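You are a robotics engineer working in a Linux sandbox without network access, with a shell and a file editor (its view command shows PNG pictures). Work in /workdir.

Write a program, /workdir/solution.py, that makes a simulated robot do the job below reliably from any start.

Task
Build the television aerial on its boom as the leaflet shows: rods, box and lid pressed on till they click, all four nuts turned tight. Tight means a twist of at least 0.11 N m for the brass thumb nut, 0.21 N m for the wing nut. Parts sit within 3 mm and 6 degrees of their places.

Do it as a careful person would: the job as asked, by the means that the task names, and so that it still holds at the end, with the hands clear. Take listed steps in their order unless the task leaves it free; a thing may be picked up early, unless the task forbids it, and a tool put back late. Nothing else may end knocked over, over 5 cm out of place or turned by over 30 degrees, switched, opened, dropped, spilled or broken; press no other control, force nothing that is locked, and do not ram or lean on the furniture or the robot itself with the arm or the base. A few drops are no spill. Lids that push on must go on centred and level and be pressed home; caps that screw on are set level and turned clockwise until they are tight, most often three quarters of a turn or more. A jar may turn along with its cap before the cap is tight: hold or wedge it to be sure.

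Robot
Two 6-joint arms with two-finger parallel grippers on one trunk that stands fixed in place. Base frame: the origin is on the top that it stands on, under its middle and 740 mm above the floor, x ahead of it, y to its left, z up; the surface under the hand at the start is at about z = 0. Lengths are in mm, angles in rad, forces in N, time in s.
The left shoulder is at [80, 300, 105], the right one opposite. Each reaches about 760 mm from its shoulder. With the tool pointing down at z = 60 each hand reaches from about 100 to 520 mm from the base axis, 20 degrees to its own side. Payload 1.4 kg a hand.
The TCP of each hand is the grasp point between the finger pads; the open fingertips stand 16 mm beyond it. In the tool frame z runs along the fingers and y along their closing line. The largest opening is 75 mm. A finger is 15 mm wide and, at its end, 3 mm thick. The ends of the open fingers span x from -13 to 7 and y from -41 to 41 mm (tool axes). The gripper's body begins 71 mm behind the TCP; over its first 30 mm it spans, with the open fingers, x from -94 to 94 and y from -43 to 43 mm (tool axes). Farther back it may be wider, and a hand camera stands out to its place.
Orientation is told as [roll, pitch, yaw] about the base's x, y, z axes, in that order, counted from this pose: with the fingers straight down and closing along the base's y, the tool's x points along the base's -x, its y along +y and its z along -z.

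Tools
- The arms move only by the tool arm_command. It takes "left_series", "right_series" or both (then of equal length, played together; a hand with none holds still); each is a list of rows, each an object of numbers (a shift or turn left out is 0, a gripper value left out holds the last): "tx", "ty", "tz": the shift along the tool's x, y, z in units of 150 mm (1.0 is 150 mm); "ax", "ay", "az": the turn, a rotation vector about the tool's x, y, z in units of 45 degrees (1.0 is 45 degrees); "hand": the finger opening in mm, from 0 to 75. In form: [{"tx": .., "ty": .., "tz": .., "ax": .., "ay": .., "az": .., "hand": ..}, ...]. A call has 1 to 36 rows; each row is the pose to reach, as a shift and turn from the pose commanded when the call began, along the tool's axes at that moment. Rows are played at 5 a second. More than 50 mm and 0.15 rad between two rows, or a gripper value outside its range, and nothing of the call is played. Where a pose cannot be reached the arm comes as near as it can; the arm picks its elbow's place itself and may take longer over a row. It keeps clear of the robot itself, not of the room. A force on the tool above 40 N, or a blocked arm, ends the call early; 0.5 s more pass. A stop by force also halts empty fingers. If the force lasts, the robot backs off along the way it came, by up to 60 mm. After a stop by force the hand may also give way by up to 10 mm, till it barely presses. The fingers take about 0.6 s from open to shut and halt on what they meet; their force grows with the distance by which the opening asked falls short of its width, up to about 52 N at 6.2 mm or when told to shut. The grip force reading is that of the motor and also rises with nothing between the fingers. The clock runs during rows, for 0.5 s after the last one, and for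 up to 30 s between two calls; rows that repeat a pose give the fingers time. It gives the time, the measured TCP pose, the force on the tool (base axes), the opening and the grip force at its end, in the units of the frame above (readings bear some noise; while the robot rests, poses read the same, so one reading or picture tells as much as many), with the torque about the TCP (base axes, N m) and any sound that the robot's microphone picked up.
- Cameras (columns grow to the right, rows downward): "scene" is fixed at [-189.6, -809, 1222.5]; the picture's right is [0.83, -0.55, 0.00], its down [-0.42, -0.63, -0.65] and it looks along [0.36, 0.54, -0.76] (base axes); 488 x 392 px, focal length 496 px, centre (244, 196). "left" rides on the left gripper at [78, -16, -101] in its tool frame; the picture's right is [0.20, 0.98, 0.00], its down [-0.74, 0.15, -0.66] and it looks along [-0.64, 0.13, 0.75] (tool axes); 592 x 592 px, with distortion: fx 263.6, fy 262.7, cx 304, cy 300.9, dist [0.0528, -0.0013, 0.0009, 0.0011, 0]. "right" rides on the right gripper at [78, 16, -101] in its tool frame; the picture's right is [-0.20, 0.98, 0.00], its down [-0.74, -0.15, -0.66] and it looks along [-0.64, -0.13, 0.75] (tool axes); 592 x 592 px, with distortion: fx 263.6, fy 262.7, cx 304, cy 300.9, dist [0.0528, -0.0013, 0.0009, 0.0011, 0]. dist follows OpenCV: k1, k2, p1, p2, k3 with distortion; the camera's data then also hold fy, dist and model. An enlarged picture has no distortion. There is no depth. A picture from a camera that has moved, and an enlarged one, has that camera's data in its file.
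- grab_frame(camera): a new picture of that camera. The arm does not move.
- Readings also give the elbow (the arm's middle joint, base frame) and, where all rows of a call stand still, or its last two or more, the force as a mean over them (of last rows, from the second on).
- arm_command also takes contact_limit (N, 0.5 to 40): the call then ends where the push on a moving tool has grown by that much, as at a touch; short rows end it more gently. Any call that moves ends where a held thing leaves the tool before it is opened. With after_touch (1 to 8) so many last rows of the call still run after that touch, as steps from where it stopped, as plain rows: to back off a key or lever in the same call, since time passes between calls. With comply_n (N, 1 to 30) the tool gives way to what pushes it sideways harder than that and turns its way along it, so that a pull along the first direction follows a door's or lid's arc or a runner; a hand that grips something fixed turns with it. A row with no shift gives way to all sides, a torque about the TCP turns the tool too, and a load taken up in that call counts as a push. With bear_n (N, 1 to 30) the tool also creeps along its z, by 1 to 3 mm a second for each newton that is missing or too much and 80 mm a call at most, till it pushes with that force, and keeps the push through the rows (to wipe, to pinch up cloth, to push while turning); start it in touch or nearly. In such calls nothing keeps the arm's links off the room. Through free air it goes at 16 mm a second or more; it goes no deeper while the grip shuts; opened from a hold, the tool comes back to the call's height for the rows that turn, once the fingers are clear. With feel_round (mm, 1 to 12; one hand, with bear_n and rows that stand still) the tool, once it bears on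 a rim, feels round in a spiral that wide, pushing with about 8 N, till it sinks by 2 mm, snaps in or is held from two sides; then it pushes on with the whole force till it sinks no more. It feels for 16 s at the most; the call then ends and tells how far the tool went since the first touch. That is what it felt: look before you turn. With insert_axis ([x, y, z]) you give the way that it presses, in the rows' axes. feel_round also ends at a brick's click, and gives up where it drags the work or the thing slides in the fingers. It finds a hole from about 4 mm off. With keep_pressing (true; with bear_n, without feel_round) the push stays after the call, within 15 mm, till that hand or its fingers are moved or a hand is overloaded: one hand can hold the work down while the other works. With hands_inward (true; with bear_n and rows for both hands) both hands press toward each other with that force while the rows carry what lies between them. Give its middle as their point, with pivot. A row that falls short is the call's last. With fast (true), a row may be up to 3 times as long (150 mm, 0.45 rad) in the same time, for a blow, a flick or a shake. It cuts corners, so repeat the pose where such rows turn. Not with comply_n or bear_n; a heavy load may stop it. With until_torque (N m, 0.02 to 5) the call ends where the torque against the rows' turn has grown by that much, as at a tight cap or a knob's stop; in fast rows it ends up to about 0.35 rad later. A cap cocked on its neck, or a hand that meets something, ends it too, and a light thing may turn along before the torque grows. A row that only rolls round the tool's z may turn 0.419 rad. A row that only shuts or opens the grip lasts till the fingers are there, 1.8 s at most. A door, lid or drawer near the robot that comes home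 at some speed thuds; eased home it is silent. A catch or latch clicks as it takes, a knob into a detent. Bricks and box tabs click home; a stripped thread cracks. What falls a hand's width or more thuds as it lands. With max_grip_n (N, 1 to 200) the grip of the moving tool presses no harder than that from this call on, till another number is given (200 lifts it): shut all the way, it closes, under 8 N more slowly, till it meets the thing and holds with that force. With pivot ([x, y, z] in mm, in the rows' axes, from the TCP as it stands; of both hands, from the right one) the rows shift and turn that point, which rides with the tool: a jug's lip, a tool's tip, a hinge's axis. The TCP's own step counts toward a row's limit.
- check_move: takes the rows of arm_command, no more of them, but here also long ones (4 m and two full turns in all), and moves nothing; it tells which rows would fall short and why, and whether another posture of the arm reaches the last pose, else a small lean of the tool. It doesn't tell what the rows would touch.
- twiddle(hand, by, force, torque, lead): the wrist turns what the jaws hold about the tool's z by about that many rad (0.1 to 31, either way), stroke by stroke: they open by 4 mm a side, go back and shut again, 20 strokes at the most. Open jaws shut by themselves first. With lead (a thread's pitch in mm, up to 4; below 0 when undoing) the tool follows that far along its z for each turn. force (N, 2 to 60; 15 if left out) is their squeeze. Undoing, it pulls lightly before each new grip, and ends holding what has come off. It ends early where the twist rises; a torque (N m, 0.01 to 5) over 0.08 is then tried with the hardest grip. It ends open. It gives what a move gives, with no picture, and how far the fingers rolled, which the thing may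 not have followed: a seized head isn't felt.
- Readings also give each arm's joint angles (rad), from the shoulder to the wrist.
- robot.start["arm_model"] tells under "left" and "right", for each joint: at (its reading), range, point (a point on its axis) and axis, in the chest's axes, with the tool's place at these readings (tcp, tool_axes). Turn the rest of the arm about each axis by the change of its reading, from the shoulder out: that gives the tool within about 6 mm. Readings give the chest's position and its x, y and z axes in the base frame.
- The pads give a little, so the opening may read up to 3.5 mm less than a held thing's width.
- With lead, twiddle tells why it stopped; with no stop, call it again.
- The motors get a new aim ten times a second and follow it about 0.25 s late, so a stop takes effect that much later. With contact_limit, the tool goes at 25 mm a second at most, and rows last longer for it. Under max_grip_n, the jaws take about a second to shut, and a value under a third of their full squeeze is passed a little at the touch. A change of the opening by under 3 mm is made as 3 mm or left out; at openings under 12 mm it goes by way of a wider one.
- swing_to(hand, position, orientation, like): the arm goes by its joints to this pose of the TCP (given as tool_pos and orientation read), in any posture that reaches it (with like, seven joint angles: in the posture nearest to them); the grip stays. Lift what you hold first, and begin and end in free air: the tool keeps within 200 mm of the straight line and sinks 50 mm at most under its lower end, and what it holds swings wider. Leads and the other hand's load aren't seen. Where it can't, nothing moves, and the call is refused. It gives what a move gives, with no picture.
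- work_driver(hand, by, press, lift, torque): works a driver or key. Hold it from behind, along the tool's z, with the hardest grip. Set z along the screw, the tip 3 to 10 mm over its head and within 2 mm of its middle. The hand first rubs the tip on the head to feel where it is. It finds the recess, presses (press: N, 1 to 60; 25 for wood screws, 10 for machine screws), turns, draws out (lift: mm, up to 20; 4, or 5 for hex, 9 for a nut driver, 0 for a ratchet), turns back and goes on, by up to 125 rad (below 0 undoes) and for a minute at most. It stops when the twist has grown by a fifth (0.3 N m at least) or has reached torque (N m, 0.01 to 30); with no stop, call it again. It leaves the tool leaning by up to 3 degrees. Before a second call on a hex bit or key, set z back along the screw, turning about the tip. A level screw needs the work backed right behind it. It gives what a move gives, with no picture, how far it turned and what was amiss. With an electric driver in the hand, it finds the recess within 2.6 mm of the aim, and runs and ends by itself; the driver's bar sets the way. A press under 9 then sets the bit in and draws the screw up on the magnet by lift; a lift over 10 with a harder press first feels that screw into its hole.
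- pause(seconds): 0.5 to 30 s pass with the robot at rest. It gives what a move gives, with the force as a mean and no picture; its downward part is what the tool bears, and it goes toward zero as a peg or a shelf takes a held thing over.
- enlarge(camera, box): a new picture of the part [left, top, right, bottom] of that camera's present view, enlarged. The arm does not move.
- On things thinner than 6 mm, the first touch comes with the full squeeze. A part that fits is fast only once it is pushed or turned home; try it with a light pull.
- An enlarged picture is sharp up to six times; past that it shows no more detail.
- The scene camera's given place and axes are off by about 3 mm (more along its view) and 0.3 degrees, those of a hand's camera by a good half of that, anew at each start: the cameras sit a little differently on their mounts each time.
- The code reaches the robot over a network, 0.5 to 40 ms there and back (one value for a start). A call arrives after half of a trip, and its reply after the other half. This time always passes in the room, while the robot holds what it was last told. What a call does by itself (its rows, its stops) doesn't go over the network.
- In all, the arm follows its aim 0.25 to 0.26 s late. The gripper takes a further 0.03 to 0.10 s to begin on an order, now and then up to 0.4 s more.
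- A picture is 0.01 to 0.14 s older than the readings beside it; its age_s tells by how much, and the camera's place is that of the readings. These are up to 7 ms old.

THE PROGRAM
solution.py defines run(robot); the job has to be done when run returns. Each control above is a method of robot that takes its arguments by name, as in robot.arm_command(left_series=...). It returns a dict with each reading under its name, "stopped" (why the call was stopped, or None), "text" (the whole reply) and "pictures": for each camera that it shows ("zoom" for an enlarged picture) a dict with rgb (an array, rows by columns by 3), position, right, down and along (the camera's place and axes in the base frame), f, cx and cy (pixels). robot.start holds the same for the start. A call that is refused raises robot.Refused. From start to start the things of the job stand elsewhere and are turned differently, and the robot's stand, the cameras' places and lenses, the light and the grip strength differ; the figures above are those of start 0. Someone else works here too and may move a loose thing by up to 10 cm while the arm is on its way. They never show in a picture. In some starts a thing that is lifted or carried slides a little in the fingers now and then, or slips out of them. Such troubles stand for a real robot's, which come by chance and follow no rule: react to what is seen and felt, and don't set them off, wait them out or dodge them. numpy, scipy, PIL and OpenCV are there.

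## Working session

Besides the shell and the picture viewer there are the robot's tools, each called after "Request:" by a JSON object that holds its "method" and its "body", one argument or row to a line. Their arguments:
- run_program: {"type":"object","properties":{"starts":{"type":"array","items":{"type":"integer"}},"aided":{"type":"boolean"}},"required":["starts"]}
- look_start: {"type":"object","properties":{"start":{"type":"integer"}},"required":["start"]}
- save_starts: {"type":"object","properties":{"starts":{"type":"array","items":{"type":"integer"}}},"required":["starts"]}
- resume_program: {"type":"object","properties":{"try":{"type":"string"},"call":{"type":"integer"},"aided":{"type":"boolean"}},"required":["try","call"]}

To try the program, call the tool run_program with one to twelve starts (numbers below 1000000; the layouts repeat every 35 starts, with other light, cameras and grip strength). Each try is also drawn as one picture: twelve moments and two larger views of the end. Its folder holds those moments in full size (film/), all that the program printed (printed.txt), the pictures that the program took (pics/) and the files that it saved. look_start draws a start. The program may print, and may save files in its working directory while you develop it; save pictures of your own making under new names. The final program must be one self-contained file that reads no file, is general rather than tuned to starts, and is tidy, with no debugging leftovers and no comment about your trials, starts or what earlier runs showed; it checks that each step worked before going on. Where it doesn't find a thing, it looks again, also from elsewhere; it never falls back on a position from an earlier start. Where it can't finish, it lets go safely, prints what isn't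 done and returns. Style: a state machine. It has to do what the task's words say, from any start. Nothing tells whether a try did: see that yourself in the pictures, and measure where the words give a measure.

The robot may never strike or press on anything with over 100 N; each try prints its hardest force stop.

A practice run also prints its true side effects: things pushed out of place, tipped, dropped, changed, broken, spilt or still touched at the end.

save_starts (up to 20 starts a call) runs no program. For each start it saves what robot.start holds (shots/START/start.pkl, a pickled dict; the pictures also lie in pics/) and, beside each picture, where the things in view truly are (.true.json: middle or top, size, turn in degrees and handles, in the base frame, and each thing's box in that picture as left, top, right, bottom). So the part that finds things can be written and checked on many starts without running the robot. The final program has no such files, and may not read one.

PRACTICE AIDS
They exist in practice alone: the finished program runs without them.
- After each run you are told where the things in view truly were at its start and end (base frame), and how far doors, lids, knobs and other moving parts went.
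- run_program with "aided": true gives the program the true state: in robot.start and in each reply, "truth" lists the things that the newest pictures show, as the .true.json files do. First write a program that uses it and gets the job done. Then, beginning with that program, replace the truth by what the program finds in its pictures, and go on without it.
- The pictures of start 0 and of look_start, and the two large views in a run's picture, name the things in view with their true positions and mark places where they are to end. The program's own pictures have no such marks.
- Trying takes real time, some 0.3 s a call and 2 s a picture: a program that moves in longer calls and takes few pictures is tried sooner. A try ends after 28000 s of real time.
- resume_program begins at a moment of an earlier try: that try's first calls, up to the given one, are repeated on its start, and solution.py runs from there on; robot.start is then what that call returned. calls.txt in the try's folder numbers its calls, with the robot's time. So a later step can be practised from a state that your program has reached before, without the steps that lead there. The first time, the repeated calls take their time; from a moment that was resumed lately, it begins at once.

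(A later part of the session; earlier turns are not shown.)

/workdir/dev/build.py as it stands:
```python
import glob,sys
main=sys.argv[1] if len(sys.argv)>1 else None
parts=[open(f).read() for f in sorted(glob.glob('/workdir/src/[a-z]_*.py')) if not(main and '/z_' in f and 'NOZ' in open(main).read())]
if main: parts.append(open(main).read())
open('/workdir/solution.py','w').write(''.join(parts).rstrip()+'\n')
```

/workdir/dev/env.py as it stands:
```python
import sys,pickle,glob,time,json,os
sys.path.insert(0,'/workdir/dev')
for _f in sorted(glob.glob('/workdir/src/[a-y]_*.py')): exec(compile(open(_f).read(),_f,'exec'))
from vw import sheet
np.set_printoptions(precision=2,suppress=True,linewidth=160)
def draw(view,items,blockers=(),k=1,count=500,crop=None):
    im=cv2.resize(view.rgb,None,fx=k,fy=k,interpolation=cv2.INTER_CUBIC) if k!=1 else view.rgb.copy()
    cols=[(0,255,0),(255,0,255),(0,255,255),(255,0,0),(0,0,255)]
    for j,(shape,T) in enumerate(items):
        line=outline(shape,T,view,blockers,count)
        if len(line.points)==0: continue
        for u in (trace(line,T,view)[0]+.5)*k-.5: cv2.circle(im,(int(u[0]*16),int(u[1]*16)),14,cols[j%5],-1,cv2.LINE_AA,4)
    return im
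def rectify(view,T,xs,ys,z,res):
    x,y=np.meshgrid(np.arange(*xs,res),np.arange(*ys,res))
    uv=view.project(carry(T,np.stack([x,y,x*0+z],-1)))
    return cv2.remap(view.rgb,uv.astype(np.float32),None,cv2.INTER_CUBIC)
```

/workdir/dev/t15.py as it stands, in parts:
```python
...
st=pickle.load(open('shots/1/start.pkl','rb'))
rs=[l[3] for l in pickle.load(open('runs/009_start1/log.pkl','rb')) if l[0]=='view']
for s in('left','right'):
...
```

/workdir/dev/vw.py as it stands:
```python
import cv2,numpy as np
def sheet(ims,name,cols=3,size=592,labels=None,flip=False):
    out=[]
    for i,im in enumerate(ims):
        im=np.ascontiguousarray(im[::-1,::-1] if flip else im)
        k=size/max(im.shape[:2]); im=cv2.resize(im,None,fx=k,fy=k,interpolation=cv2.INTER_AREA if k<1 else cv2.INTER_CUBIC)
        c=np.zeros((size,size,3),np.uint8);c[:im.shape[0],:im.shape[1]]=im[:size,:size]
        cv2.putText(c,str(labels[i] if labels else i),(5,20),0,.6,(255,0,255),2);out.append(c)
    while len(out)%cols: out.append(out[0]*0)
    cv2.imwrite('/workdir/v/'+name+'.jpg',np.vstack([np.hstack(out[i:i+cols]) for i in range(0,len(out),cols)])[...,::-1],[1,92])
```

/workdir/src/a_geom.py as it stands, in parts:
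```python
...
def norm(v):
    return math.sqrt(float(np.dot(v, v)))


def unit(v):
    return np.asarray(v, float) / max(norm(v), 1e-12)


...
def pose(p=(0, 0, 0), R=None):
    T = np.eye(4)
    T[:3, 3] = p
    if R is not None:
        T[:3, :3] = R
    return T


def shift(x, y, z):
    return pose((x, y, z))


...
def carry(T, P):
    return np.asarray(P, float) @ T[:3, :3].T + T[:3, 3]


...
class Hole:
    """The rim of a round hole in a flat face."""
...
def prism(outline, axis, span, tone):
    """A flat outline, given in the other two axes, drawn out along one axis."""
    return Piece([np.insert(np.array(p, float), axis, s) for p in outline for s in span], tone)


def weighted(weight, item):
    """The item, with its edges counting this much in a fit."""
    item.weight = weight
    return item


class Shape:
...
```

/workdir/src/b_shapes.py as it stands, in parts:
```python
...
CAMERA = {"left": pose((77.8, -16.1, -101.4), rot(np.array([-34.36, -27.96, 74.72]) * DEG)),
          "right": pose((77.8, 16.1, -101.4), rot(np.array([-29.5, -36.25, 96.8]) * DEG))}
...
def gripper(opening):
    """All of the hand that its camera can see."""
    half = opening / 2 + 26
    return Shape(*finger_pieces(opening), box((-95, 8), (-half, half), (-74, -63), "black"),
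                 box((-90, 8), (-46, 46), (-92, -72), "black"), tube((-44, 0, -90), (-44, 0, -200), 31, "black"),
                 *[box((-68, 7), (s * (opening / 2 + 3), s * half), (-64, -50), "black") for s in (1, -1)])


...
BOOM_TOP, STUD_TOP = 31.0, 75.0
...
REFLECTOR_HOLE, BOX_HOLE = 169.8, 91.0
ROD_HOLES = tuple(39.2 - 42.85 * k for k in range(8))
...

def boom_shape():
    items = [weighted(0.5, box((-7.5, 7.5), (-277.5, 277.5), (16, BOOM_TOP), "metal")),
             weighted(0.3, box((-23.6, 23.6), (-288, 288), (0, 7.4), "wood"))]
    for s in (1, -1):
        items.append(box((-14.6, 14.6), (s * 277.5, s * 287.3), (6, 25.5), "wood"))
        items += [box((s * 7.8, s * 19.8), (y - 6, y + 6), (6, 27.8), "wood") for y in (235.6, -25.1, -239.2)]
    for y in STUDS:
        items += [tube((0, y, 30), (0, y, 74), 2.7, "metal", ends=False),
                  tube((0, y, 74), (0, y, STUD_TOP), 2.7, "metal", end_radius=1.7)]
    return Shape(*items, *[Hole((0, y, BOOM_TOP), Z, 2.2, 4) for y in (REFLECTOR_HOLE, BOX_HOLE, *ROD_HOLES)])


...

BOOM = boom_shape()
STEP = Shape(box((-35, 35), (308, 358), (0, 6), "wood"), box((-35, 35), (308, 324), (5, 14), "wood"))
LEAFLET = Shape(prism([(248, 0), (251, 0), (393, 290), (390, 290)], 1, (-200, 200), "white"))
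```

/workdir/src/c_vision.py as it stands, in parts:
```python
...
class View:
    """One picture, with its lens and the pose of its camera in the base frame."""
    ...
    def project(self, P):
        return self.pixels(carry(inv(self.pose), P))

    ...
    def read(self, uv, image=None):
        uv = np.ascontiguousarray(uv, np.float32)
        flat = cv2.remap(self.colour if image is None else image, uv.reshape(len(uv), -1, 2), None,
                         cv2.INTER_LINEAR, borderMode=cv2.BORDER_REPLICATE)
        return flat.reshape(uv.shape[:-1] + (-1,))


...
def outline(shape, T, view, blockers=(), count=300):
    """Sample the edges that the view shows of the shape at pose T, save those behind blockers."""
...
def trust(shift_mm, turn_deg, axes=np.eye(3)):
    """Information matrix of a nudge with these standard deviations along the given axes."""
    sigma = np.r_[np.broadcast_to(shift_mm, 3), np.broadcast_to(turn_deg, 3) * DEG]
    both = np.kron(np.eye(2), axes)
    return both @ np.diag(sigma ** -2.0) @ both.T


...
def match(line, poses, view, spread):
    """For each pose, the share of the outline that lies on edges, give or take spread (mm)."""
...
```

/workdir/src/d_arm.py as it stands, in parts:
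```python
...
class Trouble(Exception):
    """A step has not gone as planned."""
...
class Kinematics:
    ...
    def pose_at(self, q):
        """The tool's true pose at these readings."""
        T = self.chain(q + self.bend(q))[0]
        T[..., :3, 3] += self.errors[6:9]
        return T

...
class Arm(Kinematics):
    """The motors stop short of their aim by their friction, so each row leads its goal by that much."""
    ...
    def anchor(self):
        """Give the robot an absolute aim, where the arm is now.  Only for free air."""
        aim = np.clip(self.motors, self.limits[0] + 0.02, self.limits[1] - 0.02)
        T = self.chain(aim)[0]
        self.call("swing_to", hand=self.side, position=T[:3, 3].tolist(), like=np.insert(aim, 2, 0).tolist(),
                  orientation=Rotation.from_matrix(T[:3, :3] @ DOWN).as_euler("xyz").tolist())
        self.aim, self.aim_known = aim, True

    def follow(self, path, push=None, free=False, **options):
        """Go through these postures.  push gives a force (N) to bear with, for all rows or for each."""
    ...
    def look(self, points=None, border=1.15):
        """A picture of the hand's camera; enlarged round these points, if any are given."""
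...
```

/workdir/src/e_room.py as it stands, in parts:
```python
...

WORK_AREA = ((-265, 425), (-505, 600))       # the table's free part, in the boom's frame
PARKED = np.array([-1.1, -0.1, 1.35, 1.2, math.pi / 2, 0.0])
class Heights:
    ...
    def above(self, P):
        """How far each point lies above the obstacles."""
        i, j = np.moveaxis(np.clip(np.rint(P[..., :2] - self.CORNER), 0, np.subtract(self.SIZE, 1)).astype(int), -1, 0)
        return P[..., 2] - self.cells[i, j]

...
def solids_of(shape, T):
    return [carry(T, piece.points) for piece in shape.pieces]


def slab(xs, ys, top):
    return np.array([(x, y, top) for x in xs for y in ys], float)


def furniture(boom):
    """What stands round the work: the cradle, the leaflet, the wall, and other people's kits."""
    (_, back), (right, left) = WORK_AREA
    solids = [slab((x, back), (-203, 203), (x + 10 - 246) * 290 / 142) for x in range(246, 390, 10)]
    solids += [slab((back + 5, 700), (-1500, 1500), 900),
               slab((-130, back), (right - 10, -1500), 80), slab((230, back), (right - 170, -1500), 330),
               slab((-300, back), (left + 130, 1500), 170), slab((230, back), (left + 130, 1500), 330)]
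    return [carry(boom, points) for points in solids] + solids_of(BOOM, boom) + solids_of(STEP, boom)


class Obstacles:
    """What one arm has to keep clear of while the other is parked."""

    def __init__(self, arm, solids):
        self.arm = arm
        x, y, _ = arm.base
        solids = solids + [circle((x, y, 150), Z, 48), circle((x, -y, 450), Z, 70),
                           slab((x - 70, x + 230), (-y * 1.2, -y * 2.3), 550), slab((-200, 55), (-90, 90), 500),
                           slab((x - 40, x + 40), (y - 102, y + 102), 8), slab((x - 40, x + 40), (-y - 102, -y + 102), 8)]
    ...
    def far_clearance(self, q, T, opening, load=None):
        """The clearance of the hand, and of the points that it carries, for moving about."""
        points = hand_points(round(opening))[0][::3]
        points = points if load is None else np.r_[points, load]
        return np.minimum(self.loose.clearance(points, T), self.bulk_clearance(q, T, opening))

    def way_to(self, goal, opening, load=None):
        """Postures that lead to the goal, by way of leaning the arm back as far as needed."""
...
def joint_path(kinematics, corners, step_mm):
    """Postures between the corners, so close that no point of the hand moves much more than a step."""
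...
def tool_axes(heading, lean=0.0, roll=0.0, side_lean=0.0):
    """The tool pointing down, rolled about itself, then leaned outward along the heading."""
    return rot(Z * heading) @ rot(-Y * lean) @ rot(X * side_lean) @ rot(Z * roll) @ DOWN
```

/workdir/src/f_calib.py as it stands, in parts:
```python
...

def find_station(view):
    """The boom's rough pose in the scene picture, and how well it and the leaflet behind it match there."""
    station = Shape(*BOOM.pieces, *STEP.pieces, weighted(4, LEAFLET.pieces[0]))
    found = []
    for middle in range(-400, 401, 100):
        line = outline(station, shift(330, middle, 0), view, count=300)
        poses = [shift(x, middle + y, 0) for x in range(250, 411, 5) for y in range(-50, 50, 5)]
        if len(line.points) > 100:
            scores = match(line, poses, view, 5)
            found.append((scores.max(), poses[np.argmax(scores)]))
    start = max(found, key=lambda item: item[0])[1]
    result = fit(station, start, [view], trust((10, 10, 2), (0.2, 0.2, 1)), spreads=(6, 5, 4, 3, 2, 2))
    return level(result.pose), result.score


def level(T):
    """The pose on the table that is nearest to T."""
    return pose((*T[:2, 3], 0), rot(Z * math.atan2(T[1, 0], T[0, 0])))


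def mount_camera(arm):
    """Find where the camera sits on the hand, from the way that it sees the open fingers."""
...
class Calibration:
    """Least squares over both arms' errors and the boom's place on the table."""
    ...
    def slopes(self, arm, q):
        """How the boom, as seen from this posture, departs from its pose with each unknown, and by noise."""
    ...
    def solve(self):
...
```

View /workdir/v/a.jpg

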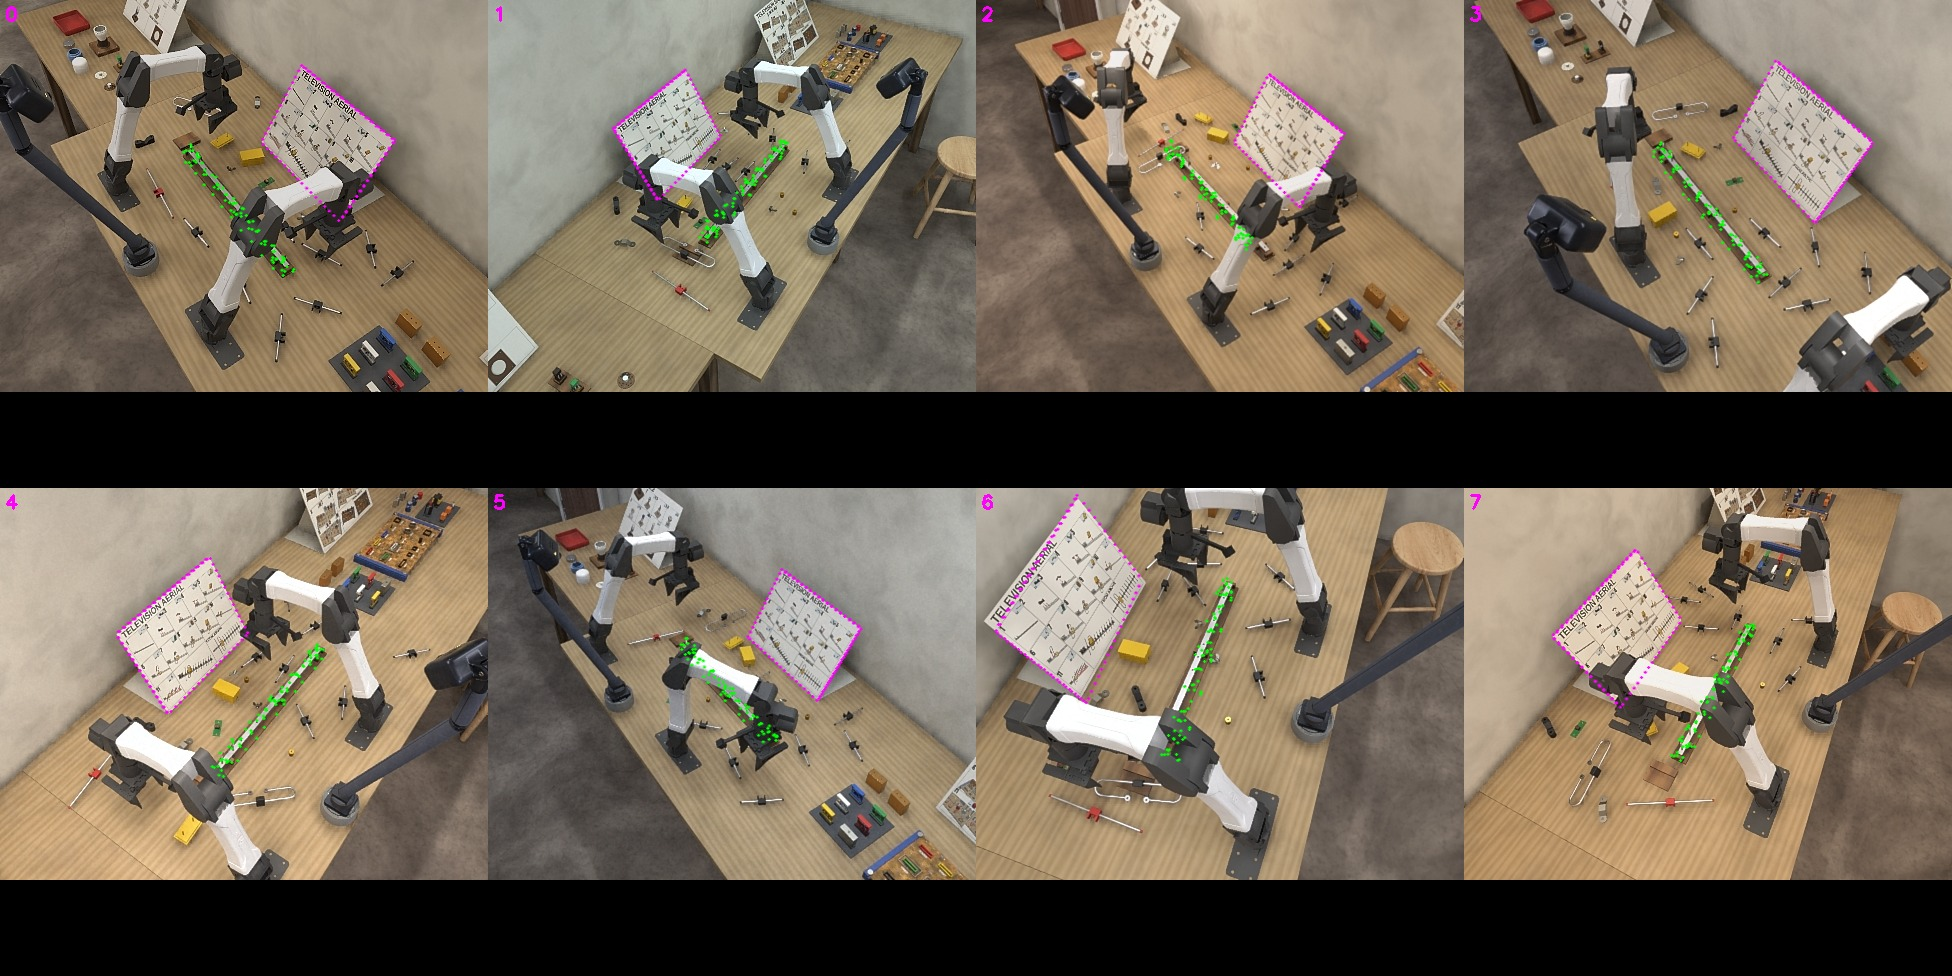

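```bash
cd /workdir; export OMP_NUM_THREADS=1 OPENBLAS_NUM_THREADS=1
python - <<'E'
s=open('src/b_shapes.py').read()
s=s.replace('''LEAFLET = Shape(prism([(248, 0), (251, 0), (393, 290), (390, 290)], 1, (-200, 200), "white"))''','''LEAFLET = Shape(prism([(0, 0), (3, 0), (145, 265), (142, 265)], 1, (-212, 212), "white"))''')
open('src/b_shapes.py','w').write(s)
s=open('src/e_room.py').read()
a=s.index('def furniture');b=s.index('class Obstacles')
s=s[:a]+'''def furniture(boom, leaflet):
    """What stands round the work: the cradle, the leaflet, the wall, and other people's kits."""
    (_, back), (right, left) = WORK_AREA
    room = [slab((back + 25, 700), (-1500, 1500), 900),
            slab((-130, back), (right - 30, -1500), 70), slab((230, back), (right - 200, -1500), 300),
            slab((-300, back), (left + 130, 1500), 170), slab((230, back), (left + 130, 1500), 300)]
    stand = [slab((x, 190), (-217, 217), (x + 14) * 265 / 142) for x in range(-4, 140, 10)]
    return ([carry(boom, points) for points in room] + [carry(leaflet, points) for points in stand]
            + solids_of(BOOM, boom) + solids_of(STEP, boom))


'''+s[b:]
s=s.replace("((-265, 425), (-505, 600))","((-265, 435), (-505, 600))")
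open('src/e_room.py','w').write(s)
s=open('src/f_calib.py').read()
a=s.index('def find_station');b=s.index('def level')
s=s[:a]+'''def scan_table(shape, view, xs, ys, step):
    """Where on the table, between these bounds, an upright and unturned shape matches the view best."""
    found = [(0.0, shift(xs[0], ys[0], 0))]
    for middle in range(int(ys[0]) + 25, int(ys[1]), 50):
        line = outline(shape, shift(np.mean(xs), middle, 0), view, count=400)
        poses = [shift(x, y, 0) for x in np.arange(*xs, step) for y in np.arange(middle - 25, middle + 25, step)]
        if len(line.points) > 100:
            scores = match(line, poses, view, step)
            found.append((scores.max(), poses[np.argmax(scores)]))
    start = max(found, key=lambda item: item[0])[1]
    result = fit(shape, start, [view], trust((10, 10, 2), (0.2, 0.2, 1.5)), spreads=step * np.geomspace(1.2, 0.3, 6))
    return level(result.pose), result.score


def scene_view(robot, points=None):
    """A picture of the scene camera; enlarged round these points, if any are given."""
    if points is None:
        return View(robot.grab_frame(camera="scene")["pictures"]["scene"])
    lens = View(robot.start["pictures"]["scene"])
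    uv = np.clip(lens.project(points), 0, lens.size)
    size = lens.size * max(np.max(np.ptp(uv, axis=0) / lens.size), 1 / 6)
    corner = np.clip((uv.min(0) + uv.max(0) - size) / 2, 0, lens.size - size)
    return View(robot.enlarge(camera="scene", box=[int(v) for v in (*corner, *(corner + size))])["pictures"]["zoom"])


def find_boom(robot):
    """The boom's rough pose from the scene camera, and how well it matches there."""
    station = Shape(*boom_items(slender=0.15), *STEP.pieces)
    x, y, _ = scan_table(station, scene_view(robot), (200, 460), (-500, 500), 5)[0][:3, 3]
    view = scene_view(robot, slab((x - 60, x + 60), (y - 380, y + 450), 0))
    return scan_table(station, view, (x - 30, x + 30), (y - 150, y + 150), 2.5)


'''+s[b:]
open('src/f_calib.py','w').write(s)
s=open('src/b_shapes.py').read()
s=s.replace('''def boom_shape():
    items = [weighted(0.5, box((-7.5, 7.5), (-277.5, 277.5), (16, BOOM_TOP), "metal")),
             weighted(0.3, box(''','''def boom_items(slender=0.5):
    """The boom in its cradle; the long edges, which tell nothing along the boom, count for less."""
    items = [weighted(slender, box((-7.5, 7.5), (-277.5, 277.5), (16, BOOM_TOP), "metal")),
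             weighted(0.6 * slender, box(''')
s=s.replace('''    return Shape(*items, *[Hole((0, y, BOOM_TOP), Z, 2.2, 4) for y in (REFLECTOR_HOLE, BOX_HOLE, *ROD_HOLES)])''','''    return items + [Hole((0, y, BOOM_TOP), Z, 2.2, 4) for y in (REFLECTOR_HOLE, BOX_HOLE, *ROD_HOLES)]''')
s=s.replace("BOOM = boom_shape()","BOOM = Shape(*boom_items())")
open('src/b_shapes.py','w').write(s)
E
cat > src/h_cell.py <<'E'
# ---------------------------------------------------------------------------
# The work place: both arms, what is known of the room, and where to look from
# ---------------------------------------------------------------------------

SIGHT_LINE = unit([-0.2, 0.0, 1.0])          # tool axes: the middle of what the hand leaves free of its picture


class Cell:
    """One arm works at a time, while the other is parked."""

    def __init__(self, robot):
        self.robot = robot
        self.arms = [Arm(robot, "left"), Arm(robot, "right")]
        self.boom = self.leaflet = self.active = None
        self.parts, self.clutter = [], []
        self._maps = {}

    def obstacles(self, arm, without=None):
        things = [(part.kind.shape, part.pose) for part in self.parts if part is not without and not part.held]
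        key = (arm.side, self.boom.tobytes(), len(self.clutter), b"".join(T.tobytes() for _, T in things))
        if key not in self._maps:
            if len(self._maps) > 5:
                del self._maps[next(iter(self._maps))]
            solids = [points for shape, T in things for points in solids_of(shape, T)]
            self._maps[key] = Obstacles(arm, solids + furniture(self.boom, self.leaflet) + self.clutter)
        return self._maps[key]

    def park_both(self):
        """From the start, before anything is known: up first, then out to the side."""
        for arm in self.arms:
            arm.anchor()
            arm.follow(joint_path(arm, [arm.q, np.r_[arm.q[0], PARKED[1:]], PARKED], 36), free=True)

    def park(self):
        if self.active:
            self.travel(self.active, PARKED)
            self.active = None

    def travel(self, arm, goal, load=None):
        """Take an arm through free air to a posture."""
        if self.active is not arm:
            self.park()
            self.active = arm
        if not arm.aim_known:
            arm.anchor()
        for _ in range(3):
            stopped = arm.follow(self.obstacles(arm).way_to(goal, arm.opening, load), free=True)
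            if stopped:
                raise Trouble(f"the {arm.side} arm was stopped on its way: {stopped}")
            if arm.aim_known:
                return
            arm.anchor()

    def viewpoints(self, arm, target, distance, rolls=(-1.6, -0.8, 0, 0.8, 1.6), leans=np.arange(-0.4, 1.0, 0.13),
                   side_leans=(-0.6, -0.3, 0, 0.3, 0.6)):
        """Postures from which the camera sees the target, each with the slant of its line of sight."""
        heading = math.atan2(*(target - arm.base)[1::-1])
        R = np.array([tool_axes(heading, *angles) for angles in itertools.product(leans, rolls, side_leans)])
        rays = R @ SIGHT_LINE
        T = np.tile(np.eye(4), (len(R), 1, 1))
        T[:, :3, :3], T[:, :3, 3] = R, target - distance * rays - R @ arm.mount[:3, 3]
        q, margin = arm.solve(T)
        q, T, rays = q[margin > 0.05], T[margin > 0.05], rays[margin > 0.05]
        around = self.obstacles(arm)
        open_line = around.tight.above(target - np.arange(90, distance, 15)[:, None, None] * rays).min(0) > 0
        good = open_line & (around.far_clearance(q, T, 75) > 20)
        return q[good], np.arccos(-rays[good, 2])

    def face(self, target, distances, arms=None, unlike=()):
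        """Bring a camera to look at the target, from another side than the given camera places."""
        best = None
        for arm, distance in itertools.product(arms or self.arms, distances):
            q, slant = self.viewpoints(arm, target, distance)
            if len(q):
                cost = slant + 0.08 * np.abs(q - arm.q).sum(1) + 0.15 * (arm is not self.active) + distance / 500
                rays = arm.pose_at(q)[:, :3, :3] @ SIGHT_LINE
                for place in unlike:
                    cost += np.maximum(0, 0.6 - np.linalg.norm(rays - unit(target - place), axis=1)) * 3
                if best is None or cost.min() < best[0]:
                    best = cost.min(), arm, q[np.argmin(cost)]
        if best is None:
            raise Trouble("no camera can be brought to look there")
        self.travel(*best[1:])
        return best[1]

    def calibrate(self):
        """Look at the boom from postures that differ as much as they can, until the errors are known."""
        calibration = Calibration(self.arms, self.boom)
        for arm in self.arms:
            choices = np.vstack([self.viewpoints(arm, carry(self.boom, (0, y, 25)), distance, (-1.7, -0.8, 0, 0.8, 1.7),
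                                                 np.arange(-0.3, 0.7, 0.15), (-0.4, 0, 0.4))[0]
                                 for y in (-230, -80, 80, 230) for distance in (190, 250)])
            choices = choices[np.linspace(0, len(choices) - 1, 150).astype(int)]
            found = 0
            for attempt in range(14):
                gains = []
                for q in choices:
                    A, noise = calibration.slopes(arm, q)
                    seen = np.linalg.inv(trust(0.3, (0.05, 0.4, 0.05)))
                    gains.append(np.linalg.slogdet(np.eye(6) + A @ calibration.covariance @ A.T @ np.linalg.inv(noise + seen))[1])
                self.travel(arm, choices[np.argmax(gains)])
                choices = np.delete(choices, np.argmax(gains), 0)
                if attempt == 0:
                    mount_camera(arm)
                found += calibration.sight(arm, arm.look())
                self.boom = calibration.boom
                if found >= 8:
                    break
            else:
                raise Trouble(f"the {arm.side} camera does not find the boom")
        return calibration

    def tiles(self):
        """Middles of the squares in which the table is searched."""
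        (near, far), (right, left) = WORK_AREA
        tiles = []
        for k, y in enumerate(np.linspace(left - 100, right + 100, 6)):
            for x in np.linspace(near + 110, far - 110, 4)[::(-1) ** k]:
                middle = carry(self.boom, (x, y, 0))
                behind, beside, _ = carry(inv(self.leaflet), middle)
                if behind < 0 or abs(beside) > 160:
                    tiles.append(middle)
        return tiles


E
cat > dev/m_survey.py <<'E'
# NOZ
import pickle,time
def run(robot):
    t0=time.time();log=dict(views=[],cal=[],truth={})
    cell=Cell(robot);cell.park_both()
    def grab(r):
        for t in r.get('truth',[]) or []: log['truth'][(t['name'],tuple(t['centre']))]=t
    grab(robot.start)
    note=Arm.note
    def note2(self,r): note(self,r);grab(r)
    Arm.note=note2
    try:
        cell.boom,sc=find_boom(robot);print('boom',cell.boom[:3,3],sc,time.time()-t0)
        sv=scene_view(robot);log['scene']=sv.rgb
        cell.leaflet,sc=scan_table(LEAFLET,sv,(520,650),(-550,550),6);print('leaf',cell.leaflet[:3,3],sc)
        sight=Calibration.sight
        def sight2(self,arm,view):
            p=arm.pose.copy();ok=sight(self,arm,view);log['cal'].append((arm.side,arm.q,view.rgb,ok))
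            print(arm.side,ok,arm.q.round(2),gap(p,arm.pose).round(2),self.boom[:2,3].round(1),'%.0fs'%(time.time()-t0));return ok
        Calibration.sight=sight2
        cal=cell.calibrate()
        for arm,q,seen,cov in cal.sightings:
            T=arm.pose_at(q);print('res',(gap(T,cal.boom@inv(seen))/[1,1,1,DEG,DEG,DEG]).round(2))
        for arm in cell.arms: print(arm.side,(arm.errors/np.r_[[DEG]*6,1,1,1,[DEG]*4]).round(2),'fr',(arm.friction*1e3).round(1),'droop',(arm.droop*1e3).round(1),gap(CAMERA[arm.side],arm.mount).round(3))
        log.update(boom=cell.boom,leaflet=cell.leaflet,errors={a.side:a.errors for a in cell.arms},mount={a.side:a.mount for a in cell.arms})
        for m in cell.tiles():
            try: arm=cell.face(m,(300,360,430))
            except Trouble as e: print('tile',m,e);continue
            v=arm.look(m+slab((-125,125),(-135,135),0),1.0)
            log['views'].append((arm.side,arm.q,arm.pose,m,{k:x for k,x in vars(v).items() if k!='colour'}))
            print('tile',m.round(),arm.side,arm.q.round(2),v.f.round(),'%.0fs'%(time.time()-t0))
        cell.park()
    finally: pickle.dump(log,open('log.pkl','wb'))
E
python dev/build.py dev/m_survey.py; python -c "import solution"
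```

```text
(no output)
```

Request:
{"method": "run_program", "body": {
  "starts": [1],
  "aided": true
}}

```text
start 1: the program crashed; ended at 13 s after 7 calls; force stops 0; side effects: none; picture: runs/012_start1/film.png
truly, at the start (base frame, mm): folded dipole middle [355.0, 268.0, 20.0], turned -90.0 degrees; matching board middle [397.0, 129.0, 7.0], turned 171.0 degrees; mast clamp block middle [693.0, 220.0, 11.0], turned 133.0 degrees; mast clamp strap middle [562.0, 336.0, 8.0], turned -155.0 degrees; short aerial rod middle [224.0, -335.0, 8.0], turned -160.0 degrees; short aerial rod middle [391.0, -170.0, 8.0], turned -2.0 degrees; short aerial rod middle [621.0, -460.0, 8.0], turned -56.0 degrees; short aerial rod middle [397.0, -395.0, 8.0], turned -155.0 degrees; short aerial rod middle [492.0, -436.0, 8.0], turned 1.0 degrees; short aerial rod middle [469.0, -157.0, 8.0], turned 171.0 degrees; short aerial rod middle [535.0, -163.0, 8.0], turned 4.0 degrees; long reflector rod middle [294.0, 397.0, 8.0], turned 83.0 degrees; junction box base middle [494.0, 96.0, 19.0], turned 4.0 degrees; junction box lid middle [435.0, -41.0, 18.0], turned -68.0 degrees; wing nut middle [595.0, -346.0, 5.0], turned -151.0 degrees; aerial boom middle [330.0, -80.0, 46.0], turned -90.0 degrees
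truly, at the end (base frame, mm): folded dipole middle [355.0, 268.0, 20.0], turned -90.0 degrees; matching board middle [397.0, 129.0, 7.0], turned 171.0 degrees; mast clamp block middle [693.0, 220.0, 11.0], turned 133.0 degrees; mast clamp strap middle [562.0, 336.0, 8.0], turned -155.0 degrees; short aerial rod middle [153.0, -482.0, 8.0], turned 157.0 degrees; short aerial rod middle [224.0, -335.0, 8.0], turned -160.0 degrees; short aerial rod middle [391.0, -170.0, 8.0], turned -2.0 degrees; short aerial rod middle [621.0, -460.0, 8.0], turned -56.0 degrees; short aerial rod middle [397.0, -395.0, 8.0], turned -155.0 degrees; short aerial rod middle [492.0, -436.0, 8.0], turned 1.0 degrees; short aerial rod middle [469.0, -157.0, 8.0], turned 171.0 degrees; short aerial rod middle [535.0, -163.0, 8.0], turned 4.0 degrees; long reflector rod middle [294.0, 397.0, 8.0], turned 83.0 degrees; junction box base middle [494.0, 96.0, 19.0], turned 4.0 degrees; brass thumb nut middle [216.0, -128.0, 9.0], turned 87.0 degrees; brass thumb nut middle [139.0, -74.0, 9.0], turned -74.0 degrees
boom [327.31606393 -78.37379693   0.        ] 0.5268771968030629 7.7693095207214355
leaf [585.13988361 -89.75380746   0.        ] 0.9421079635620118
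Traceback (most recent call last):
  File "solution.py", line 1207, in run
    cal=cell.calibrate()
  File "solution.py", line 1162, in calibrate
    self.travel(arm, choices[np.argmax(gains)])
    ~~~~~~~~~~~^^^^^^^^^^^^^^^^^^^^^^^^^^^^^^^^
  File "solution.py", line 1108, in travel
    stopped = arm.follow(self.obstacles(arm).way_to(goal, arm.opening, load), free=True)
                         ~~~~~~~~~~~~~~~~~~~~~~~~~~^^^^^^^^^^^^^^^^^^^^^^^^^
  File "solution.py", line 924, in way_to
    from_ends = np.linalg.norm(T[:, None, :3, 3] - T[None, [0, -1], :3, 3], axis=2)
                               ~~~~~~~~~~~~~~~~~~^~~~~~~~~~~~~~~~~~~~~~~~~
ValueError: operands could not be broadcast together with shapes (52,1,3) (2,1,3)
```

```bash
cd /workdir; sed -i 's/T\[:, None, :3, 3\] - T\[None, \[0, -1\], :3, 3\]/T[:, None, :3, 3] - T[[0, -1], :3, 3]/' src/e_room.py; python dev/build.py dev/m_survey.py
```

```text
(no output)
```

Request:
{"method": "run_program", "body": {
  "starts": [1],
  "aided": true
}}

```text
start 1: the program crashed; ended at 20 s after 10 calls; force stops 0; side effects: none; picture: runs/013_start1/film.png
truly, at the start (base frame, mm): folded dipole middle [355.0, 268.0, 20.0], turned -90.0 degrees; matching board middle [397.0, 129.0, 7.0], turned 171.0 degrees; mast clamp block middle [693.0, 220.0, 11.0], turned 133.0 degrees; mast clamp strap middle [562.0, 336.0, 8.0], turned -155.0 degrees; short aerial rod middle [224.0, -335.0, 8.0], turned -160.0 degrees; short aerial rod middle [391.0, -170.0, 8.0], turned -2.0 degrees; short aerial rod middle [621.0, -460.0, 8.0], turned -56.0 degrees; short aerial rod middle [397.0, -395.0, 8.0], turned -155.0 degrees; short aerial rod middle [492.0, -436.0, 8.0], turned 1.0 degrees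; short aerial rod middle [469.0, -157.0, 8.0], turned 171.0 degrees; short aerial rod middle [535.0, -163.0, 8.0], turned 4.0 degrees; long reflector rod middle [294.0, 397.0, 8.0], turned 83.0 degrees; junction box base middle [494.0, 96.0, 19.0], turned 4.0 degrees; junction box lid middle [435.0, -41.0, 18.0], turned -68.0 degrees; wing nut middle [595.0, -346.0, 5.0], turned -151.0 degrees; aerial boom middle [330.0, -80.0, 46.0], turned -90.0 degrees
truly, at the end (base frame, mm): folded dipole middle [355.0, 268.0, 20.0], turned -90.0 degrees; matching board middle [397.0, 129.0, 7.0], turned 171.0 degrees; mast clamp block middle [693.0, 220.0, 11.0], turned 133.0 degrees; mast clamp strap middle [562.0, 336.0, 8.0], turned -155.0 degrees; short aerial rod middle [153.0, -482.0, 8.0], turned 157.0 degrees; short aerial rod middle [224.0, -335.0, 8.0], turned -160.0 degrees; short aerial rod middle [391.0, -170.0, 8.0], turned -2.0 degrees; short aerial rod middle [621.0, -460.0, 8.0], turned -56.0 degrees; short aerial rod middle [397.0, -395.0, 8.0], turned -155.0 degrees; short aerial rod middle [492.0, -436.0, 8.0], turned 1.0 degrees; short aerial rod middle [469.0, -157.0, 8.0], turned 171.0 degrees; short aerial rod middle [535.0, -163.0, 8.0], turned 4.0 degrees; long reflector rod middle [294.0, 397.0, 8.0], turned 83.0 degrees; junction box base middle [494.0, 96.0, 19.0], turned 4.0 degrees; yellow plug-in module middle [287.0, -672.0, 32.0], turned -90.0 degrees; aerial boom middle [330.0, -80.0, 46.0], turned -90.0 degrees
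boom [327.31160869 -78.37326873   0.        ] 0.5270475236960186 8.100721597671509
leaf [585.13985865 -89.75340055   0.        ] 0.9421061561505
Traceback (most recent call last):
  File "solution.py", line 1207, in run
    cal=cell.calibrate()
  File "solution.py", line 1165, in calibrate
    mount_camera(arm)
    ~~~~~~~~~~~~^^^^^
  File "solution.py", line 1000, in mount_camera
    view = arm.look(carry(arm.pose, shape.points[shape.points[:, 2] > -20]), 1.25)
  File "solution.py", line 815, in look
    view = View(self.call("enlarge", camera=self.side, box=box_px)["pictures"]["zoom"])
                ~~~~~~~~~^^^^^^^^^^^^^^^^^^^^^^^^^^^^^^^^^^^^^^^^^
  File "solution.py", line 730, in call
    self.note(getattr(self.robot, tool)(**arguments))
    ~~~~~~~~~^^^^^^^^^^^^^^^^^^^^^^^^^^^^^^^^^^^^^^^^
  File "solution.py", line 1196, in note2
    def note2(self,r): note(self,r);grab(r)
                       ~~~~^^^^^^^^
  File "solution.py", line 719, in note
    motors = np.array(reply[self.side + "_joint angles"])[[0, 1, 3, 4, 5, 6]]
                      ~~~~~^^^^^^^^^^^^^^^^^^^^^^^^^^^^^
KeyError: 'left_joint angles'
```

```bash
cd /workdir; python - <<'E'
import pickle
L=pickle.load(open('runs/009_start1/log.pkl','rb'))
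print(list(L[0][3]),list(L[0][4]),L[0][4]['text'])
s=open('src/d_arm.py').read()
s=s.replace('''        try:
            self.note(getattr(self.robot, tool)(**arguments))
        except self.robot.Refused as refusal:
            raise Trouble(f"{tool} was refused: {refusal}") from refusal
        return self.reply
''','''        try:
            reply = getattr(self.robot, tool)(**arguments)
        except self.robot.Refused as refusal:
            raise Trouble(f"{tool} was refused: {refusal}") from refusal
        if self.side + "_joint angles" in reply:
            self.note(reply)
        return reply
''')
open('src/d_arm.py','w').write(s)
s=open('dev/m_survey.py').read()
s=s.replace("def run(robot):","_f=None\ndef print(*a):\n    global _f\n    _f=_f or open('dbg.txt','w');_f.write(' '.join(map(str,a))+'\\n');_f.flush()\nnp.set_printoptions(precision=2,suppress=True,linewidth=200)\ndef run(robot):")
s=s.replace("note=Arm.note","note=Arm.call").replace("def note2(self,r): note(self,r);grab(r)","def note2(self,*a,**k): r=note(self,*a,**k);grab(r);return r").replace("Arm.note=note2","Arm.call=note2")
open('dev/m_survey.py','w').write(s)
E
python dev/build.py dev/m_survey.py
```

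```text
['stopped', 'text', 'taken', 'truth', 'pictures'] ['stopped', 'text', '2.49 times; it has an f, cx and cy of its own', 'truth', 'pictures'] 2.49 times; it has an f, cx and cy of its own
```

Request:
{"method": "run_program", "body": {
  "starts": [1],
  "aided": true
}}

```text
start 1: the program ran to its end; ended at 215 s after 101 calls; force stops 0; side effects: none; picture: runs/014_start1/film.png
truly, at the start (base frame, mm): folded dipole middle [355.0, 268.0, 20.0], turned -90.0 degrees; matching board middle [397.0, 129.0, 7.0], turned 171.0 degrees; mast clamp block middle [693.0, 220.0, 11.0], turned 133.0 degrees; mast clamp strap middle [562.0, 336.0, 8.0], turned -155.0 degrees; short aerial rod middle [224.0, -335.0, 8.0], turned -160.0 degrees; short aerial rod middle [391.0, -170.0, 8.0], turned -2.0 degrees; short aerial rod middle [621.0, -460.0, 8.0], turned -56.0 degrees; short aerial rod middle [397.0, -395.0, 8.0], turned -155.0 degrees; short aerial rod middle [492.0, -436.0, 8.0], turned 1.0 degrees; short aerial rod middle [469.0, -157.0, 8.0], turned 171.0 degrees; short aerial rod middle [535.0, -163.0, 8.0], turned 4.0 degrees; long reflector rod middle [294.0, 397.0, 8.0], turned 83.0 degrees; junction box base middle [494.0, 96.0, 19.0], turned 4.0 degrees; junction box lid middle [435.0, -41.0, 18.0], turned -68.0 degrees; wing nut middle [595.0, -346.0, 5.0], turned -151.0 degrees; aerial boom middle [330.0, -80.0, 46.0], turned -90.0 degrees
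truly, at the end (base frame, mm): folded dipole middle [355.0, 268.0, 20.0], turned -90.0 degrees; mast clamp block middle [693.0, 220.0, 11.0], turned 133.0 degrees; mast clamp strap middle [562.0, 336.0, 8.0], turned -155.0 degrees; short aerial rod middle [153.0, -482.0, 8.0], turned 157.0 degrees; short aerial rod middle [224.0, -335.0, 8.0], turned -160.0 degrees; short aerial rod middle [391.0, -170.0, 8.0], turned -2.0 degrees; short aerial rod middle [621.0, -460.0, 8.0], turned -56.0 degrees; short aerial rod middle [397.0, -395.0, 8.0], turned -155.0 degrees; short aerial rod middle [492.0, -436.0, 8.0], turned 1.0 degrees; short aerial rod middle [469.0, -157.0, 8.0], turned 171.0 degrees; short aerial rod middle [535.0, -163.0, 8.0], turned 4.0 degrees; long reflector rod middle [294.0, 397.0, 8.0], turned 83.0 degrees; junction box base middle [494.0, 96.0, 19.0], turned 4.0 degrees; junction box lid middle [435.0, -41.0, 18.0], turned -68.0 degrees; wing nut middle [595.0, -346.0, 5.0], turned -151.0 degrees; yellow plug-in module middle [287.0, -672.0, 32.0], turned -90.0 degrees
```

```bash
cd /workdir; cat $(ls -d runs/* | tail -1)/dbg.txt
```

```text
boom [327.53 -78.49   0.  ] 0.5606177960995927 7.179110050201416
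leaf [585.14 -89.75   0.  ] 0.9420616447925567
left True [0.07 0.51 1.42 1.38 1.21 0.33] [-1.98  3.4   0.97  0.04 -0.01 -0.02] [330.5 -74.7] 13s
left True [ 1.01 -0.63  2.32  0.9   1.85 -1.27] [-0.18  2.08 -2.6   0.01  0.    0.  ] [329.  -73.8] 16s
left True [ 1.3   0.82  0.72  0.99  1.66 -1.58] [-1.73 -0.35 -0.65  0.    0.   -0.  ] [329.1 -74.6] 18s
left True [ 1.18  0.09  2.08  0.88  2.16 -0.96] [-0.38  0.93 -0.28 -0.    0.    0.  ] [328.8 -74.9] 20s
left True [-0.43 -0.13  2.21  1.05  0.86  0.65] [ 0.74  0.43  0.31 -0.   -0.    0.  ] [329.  -75.2] 25s
left True [ 1.12  0.91  0.71  0.91  1.15 -1.74] [ 0.28 -0.07  0.16 -0.   -0.   -0.  ] [329.1 -75.1] 30s
left True [ 0.94 -0.28  2.36  0.48  2.03  1.79] [ 0.24 -0.24  0.16 -0.   -0.    0.  ] [329.  -75.1] 35s
left True [0.67 0.9  0.58 1.38 1.04 0.41] [-0.09  0.28 -0.16  0.    0.    0.  ] [329.1 -75.1] 37s
right True [-0.02  0.42  1.57  1.48  1.29  1.17] [-1.06  4.31  2.02 -0.   -0.03  0.04] [330.8 -77. ] 44s
right False [ 1.24  0.49  1.36  0.82  1.66 -1.52] [0. 0. 0. 0. 0. 0.] [330.8 -77. ] 48s
right True [ 1.11 -0.36  2.24  0.76  2.11  1.95] [ 3.96 -6.23 -7.21 -0.03  0.01 -0.  ] [328.3 -79.2] 52s
right True [-0.92 -0.09  2.4   0.82  0.86  0.67] [ 1.42 -0.08  1.3   0.02  0.01 -0.  ] [327.1 -78.5] 54s
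right True [ 1.01  0.86  0.58  1.22  1.57 -0.03] [-1.74  0.35 -0.21 -0.   -0.    0.  ] [327.2 -78.3] 58s
right True [ 0.73 -0.01  2.17  0.94  2.16 -0.87] [-0.14 -0.36  0.16  0.   -0.   -0.  ] [327.1 -78.2] 60s
right True [-1.08 -0.16  2.24  1.17  0.87  0.47] [ 0.11 -0.    0.03  0.    0.   -0.  ] [327.  -78.2] 64s
right True [ 1.    0.71  0.67  1.29  1.55 -0.03] [-0.26 -0.23 -0.13 -0.   -0.    0.  ] [327.  -78.1] 67s
right True [ 0.95 -0.26  2.35  0.48  2.03  1.79] [ 0.18 -0.24  0.32  0.   -0.   -0.  ] [326.9 -78.1] 69s
res [-0.27 -0.79  0.49  0.12 -0.16 -0.06]
res [-0.21 -0.82  0.14  0.2  -0.19 -0.01]
res [-1.53 -0.3  -0.46  0.24  0.25 -0.23]
res [-0.02  1.18 -0.23 -0.07 -0.11  0.09]
res [-0.13  0.66  0.06 -0.07 -0.44  0.24]
res [-1.73 -0.59 -0.51 -0.25 -1.04  0.01]
res [ 0.98 -0.43  0.75  0.12  0.36  0.14]
res [ 0.51  0.76 -0.57  0.01  0.25  0.09]
res [-2.    0.43  0.8  -0.05 -2.15 -0.03]
res [ 1.79  1.11  0.46 -0.28  0.71 -0.19]
res [-0.24  0.04 -0.21  0.34  0.28 -0.07]
res [-1.84  0.66  0.02  0.09 -0.44  0.35]
res [-0.15 -0.16  0.43  0.14  0.01 -0.05]
res [ 1.39 -0.44 -0.1   0.36  0.57 -0.01]
res [-1.7  -0.27 -0.59  0.17 -0.35  0.38]
res [ 2.62 -0.72  0.89 -0.12  0.46 -0.45]
left [ 0.54 -0.56  0.18  0.55  2.26 -0.26 -1.04 -2.78 -0.92  0.06 -0.01  0.44  0.28] fr [ 5.3 12.4 10.2 12.3 11.8  9.6] droop [ 0.7 -0.2  2.  -0.9  1.   0.9] [-1.17  0.94 -0.74 -0.    0.    0.  ]
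right [ 0.48 -0.06  0.2   0.66  0.82 -1.51  1.21  2.68  0.38  0.06 -0.02  0.42  0.16] fr [ 5.7 10.8  6.2 10.7 10.8 10.1] droop [ 0.2 -1.6 -1.2  0.7  1.5 -0.1] [ 2.    1.53 -2.55  0.    0.   -0.  ]
tile [171. 422.   0.] left [-0.95 -0.51  1.91  1.48  1.5  -0.11] [417. 417.] 72s
tile [331. 422.   0.] left [-0.7  -0.09  1.66  1.45  1.5   1.35] [416. 416.] 74s
tile [491. 422.   0.] left [-0.73  0.44  1.2   1.38  1.15  1.14] [430. 430.] 75s
tile [651. 422.   0.] left [-0.35  0.76  0.64  1.35  1.48  1.48] [429. 429.] 77s
tile [651. 241.   0.] left [-0.05  0.7   0.77  1.3   1.48  1.47] [394. 394.] 78s
tile [491. 241.   0.] left [-0.06  0.2   1.4   1.28  1.49  1.42] [389. 389.] 79s
tile [331. 241.   0.] left [-0.08 -0.17  1.73  1.46  1.49  1.32] [386. 386.] 80s
tile [171. 241.   0.] right [0.98 0.62 1.   1.26 1.14 1.24] [433. 433.] 85s
tile [172.  60.   0.] right [1.06 0.16 1.4  1.44 1.53 1.43] [421. 421.] 86s
tile [332.  60.   0.] right [0.73 0.23 1.37 1.27 1.51 1.45] [432. 432.] 88s
tile [492.  60.   0.] right [0.53 0.46 1.13 1.14 1.5  1.48] [476. 476.] 89s
tile [ 492. -121.    0.] right [0.2  0.3  1.29 1.29 1.51 1.45] [417. 417.] 90s
tile [ 332. -121.    0.] right [ 0.32 -0.02  1.6   1.43  1.53  1.38] [444. 444.] 91s
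tile [ 172. -121.    0.] right [ 0.71 -0.25  1.77  1.49  1.52  0.54] [264. 263.] 93s
tile [ 172. -302.    0.] left [1.02 0.7  0.94 1.09 1.07 1.25] [430. 430.] 98s
tile [ 332. -302.    0.] right [-0.79 -0.11  1.86  1.41  1.17  0.8 ] [472. 472.] 103s
tile [ 492. -302.    0.] right [-0.49  0.37  1.32  1.35  1.18  1.13] [467. 467.] 104s
tile [ 652. -302.    0.] right [-0.16  0.63  0.87  1.24  1.49  1.48] [414. 414.] 105s
tile [ 653. -483.    0.] right [-0.67  0.74  0.89  1.11  1.1   1.27] [427. 427.] 107s
tile [ 493. -483.    0.] right [-0.84  0.53  1.09  1.41  1.18  1.17] [415. 415.] 108s
tile [ 333. -483.    0.] right [-0.85 -0.    1.58  1.43  1.52  1.39] [420. 420.] 109s
tile [ 173. -483.    0.] right [-1.31 -0.22  1.75  1.47  1.53  0.55] [426. 426.] 111s
```

```bash
cd /workdir; export OMP_NUM_THREADS=1 OPENBLAS_NUM_THREADS=1; cat >> dev/env.py <<'E'
def unpack(d):
    v=View.__new__(View);v.__dict__.update(d)
    w=View(dict(rgb=d['rgb'],f=1,cx=0,cy=0,right=X,down=Y,along=Z,position=Z));v.colour=w.colour;return v
def lastrun(k=-1): return sorted(glob.glob('/workdir/runs/*'))[k]
E
cat > dev/t18.py <<'E'
exec(open('/workdir/dev/env.py').read())
L=pickle.load(open(lastrun()+'/log.pkl','rb'))
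sheet([draw(unpack(v[4]),[(BOOM,L['boom']),(STEP,L['boom']),(LEAFLET,L['leaflet']),(gripper(75),v[2])],count=120) for v in L['views'][:20]],'a',cols=5,size=400)
print([(k) for k in L['truth']])
E
python dev/t18.py
```

```text
[('folded dipole', (355.0, 268.0, 20.0)), ('matching board', (397.0, 129.0, 7.0)), ('mast clamp block', (693.0, 220.0, 11.0)), ('mast clamp strap', (562.0, 336.0, 8.0)), ('short aerial rod', (224.0, -335.0, 8.0)), ('short aerial rod', (391.0, -170.0, 8.0)), ('short aerial rod', (621.0, -460.0, 8.0)), ('short aerial rod', (397.0, -395.0, 8.0)), ('short aerial rod', (492.0, -436.0, 8.0)), ('short aerial rod', (469.0, -157.0, 8.0)), ('short aerial rod', (535.0, -163.0, 8.0)), ('long reflector rod', (294.0, 397.0, 8.0)), ('junction box base', (494.0, 96.0, 19.0)), ('junction box lid', (435.0, -41.0, 18.0)), ('wing nut', (595.0, -346.0, 5.0)), ('aerial boom', (330.0, -80.0, 46.0)), ('short aerial rod', (153.0, -482.0, 8.0)), ('brass thumb nut', (216.0, -128.0, 9.0)), ('brass thumb nut', (139.0, -74.0, 9.0)), ('wing nut', (215.0, -51.0, 5.0)), ('yellow plug-in module', (287.0, -672.0, 32.0))]
```

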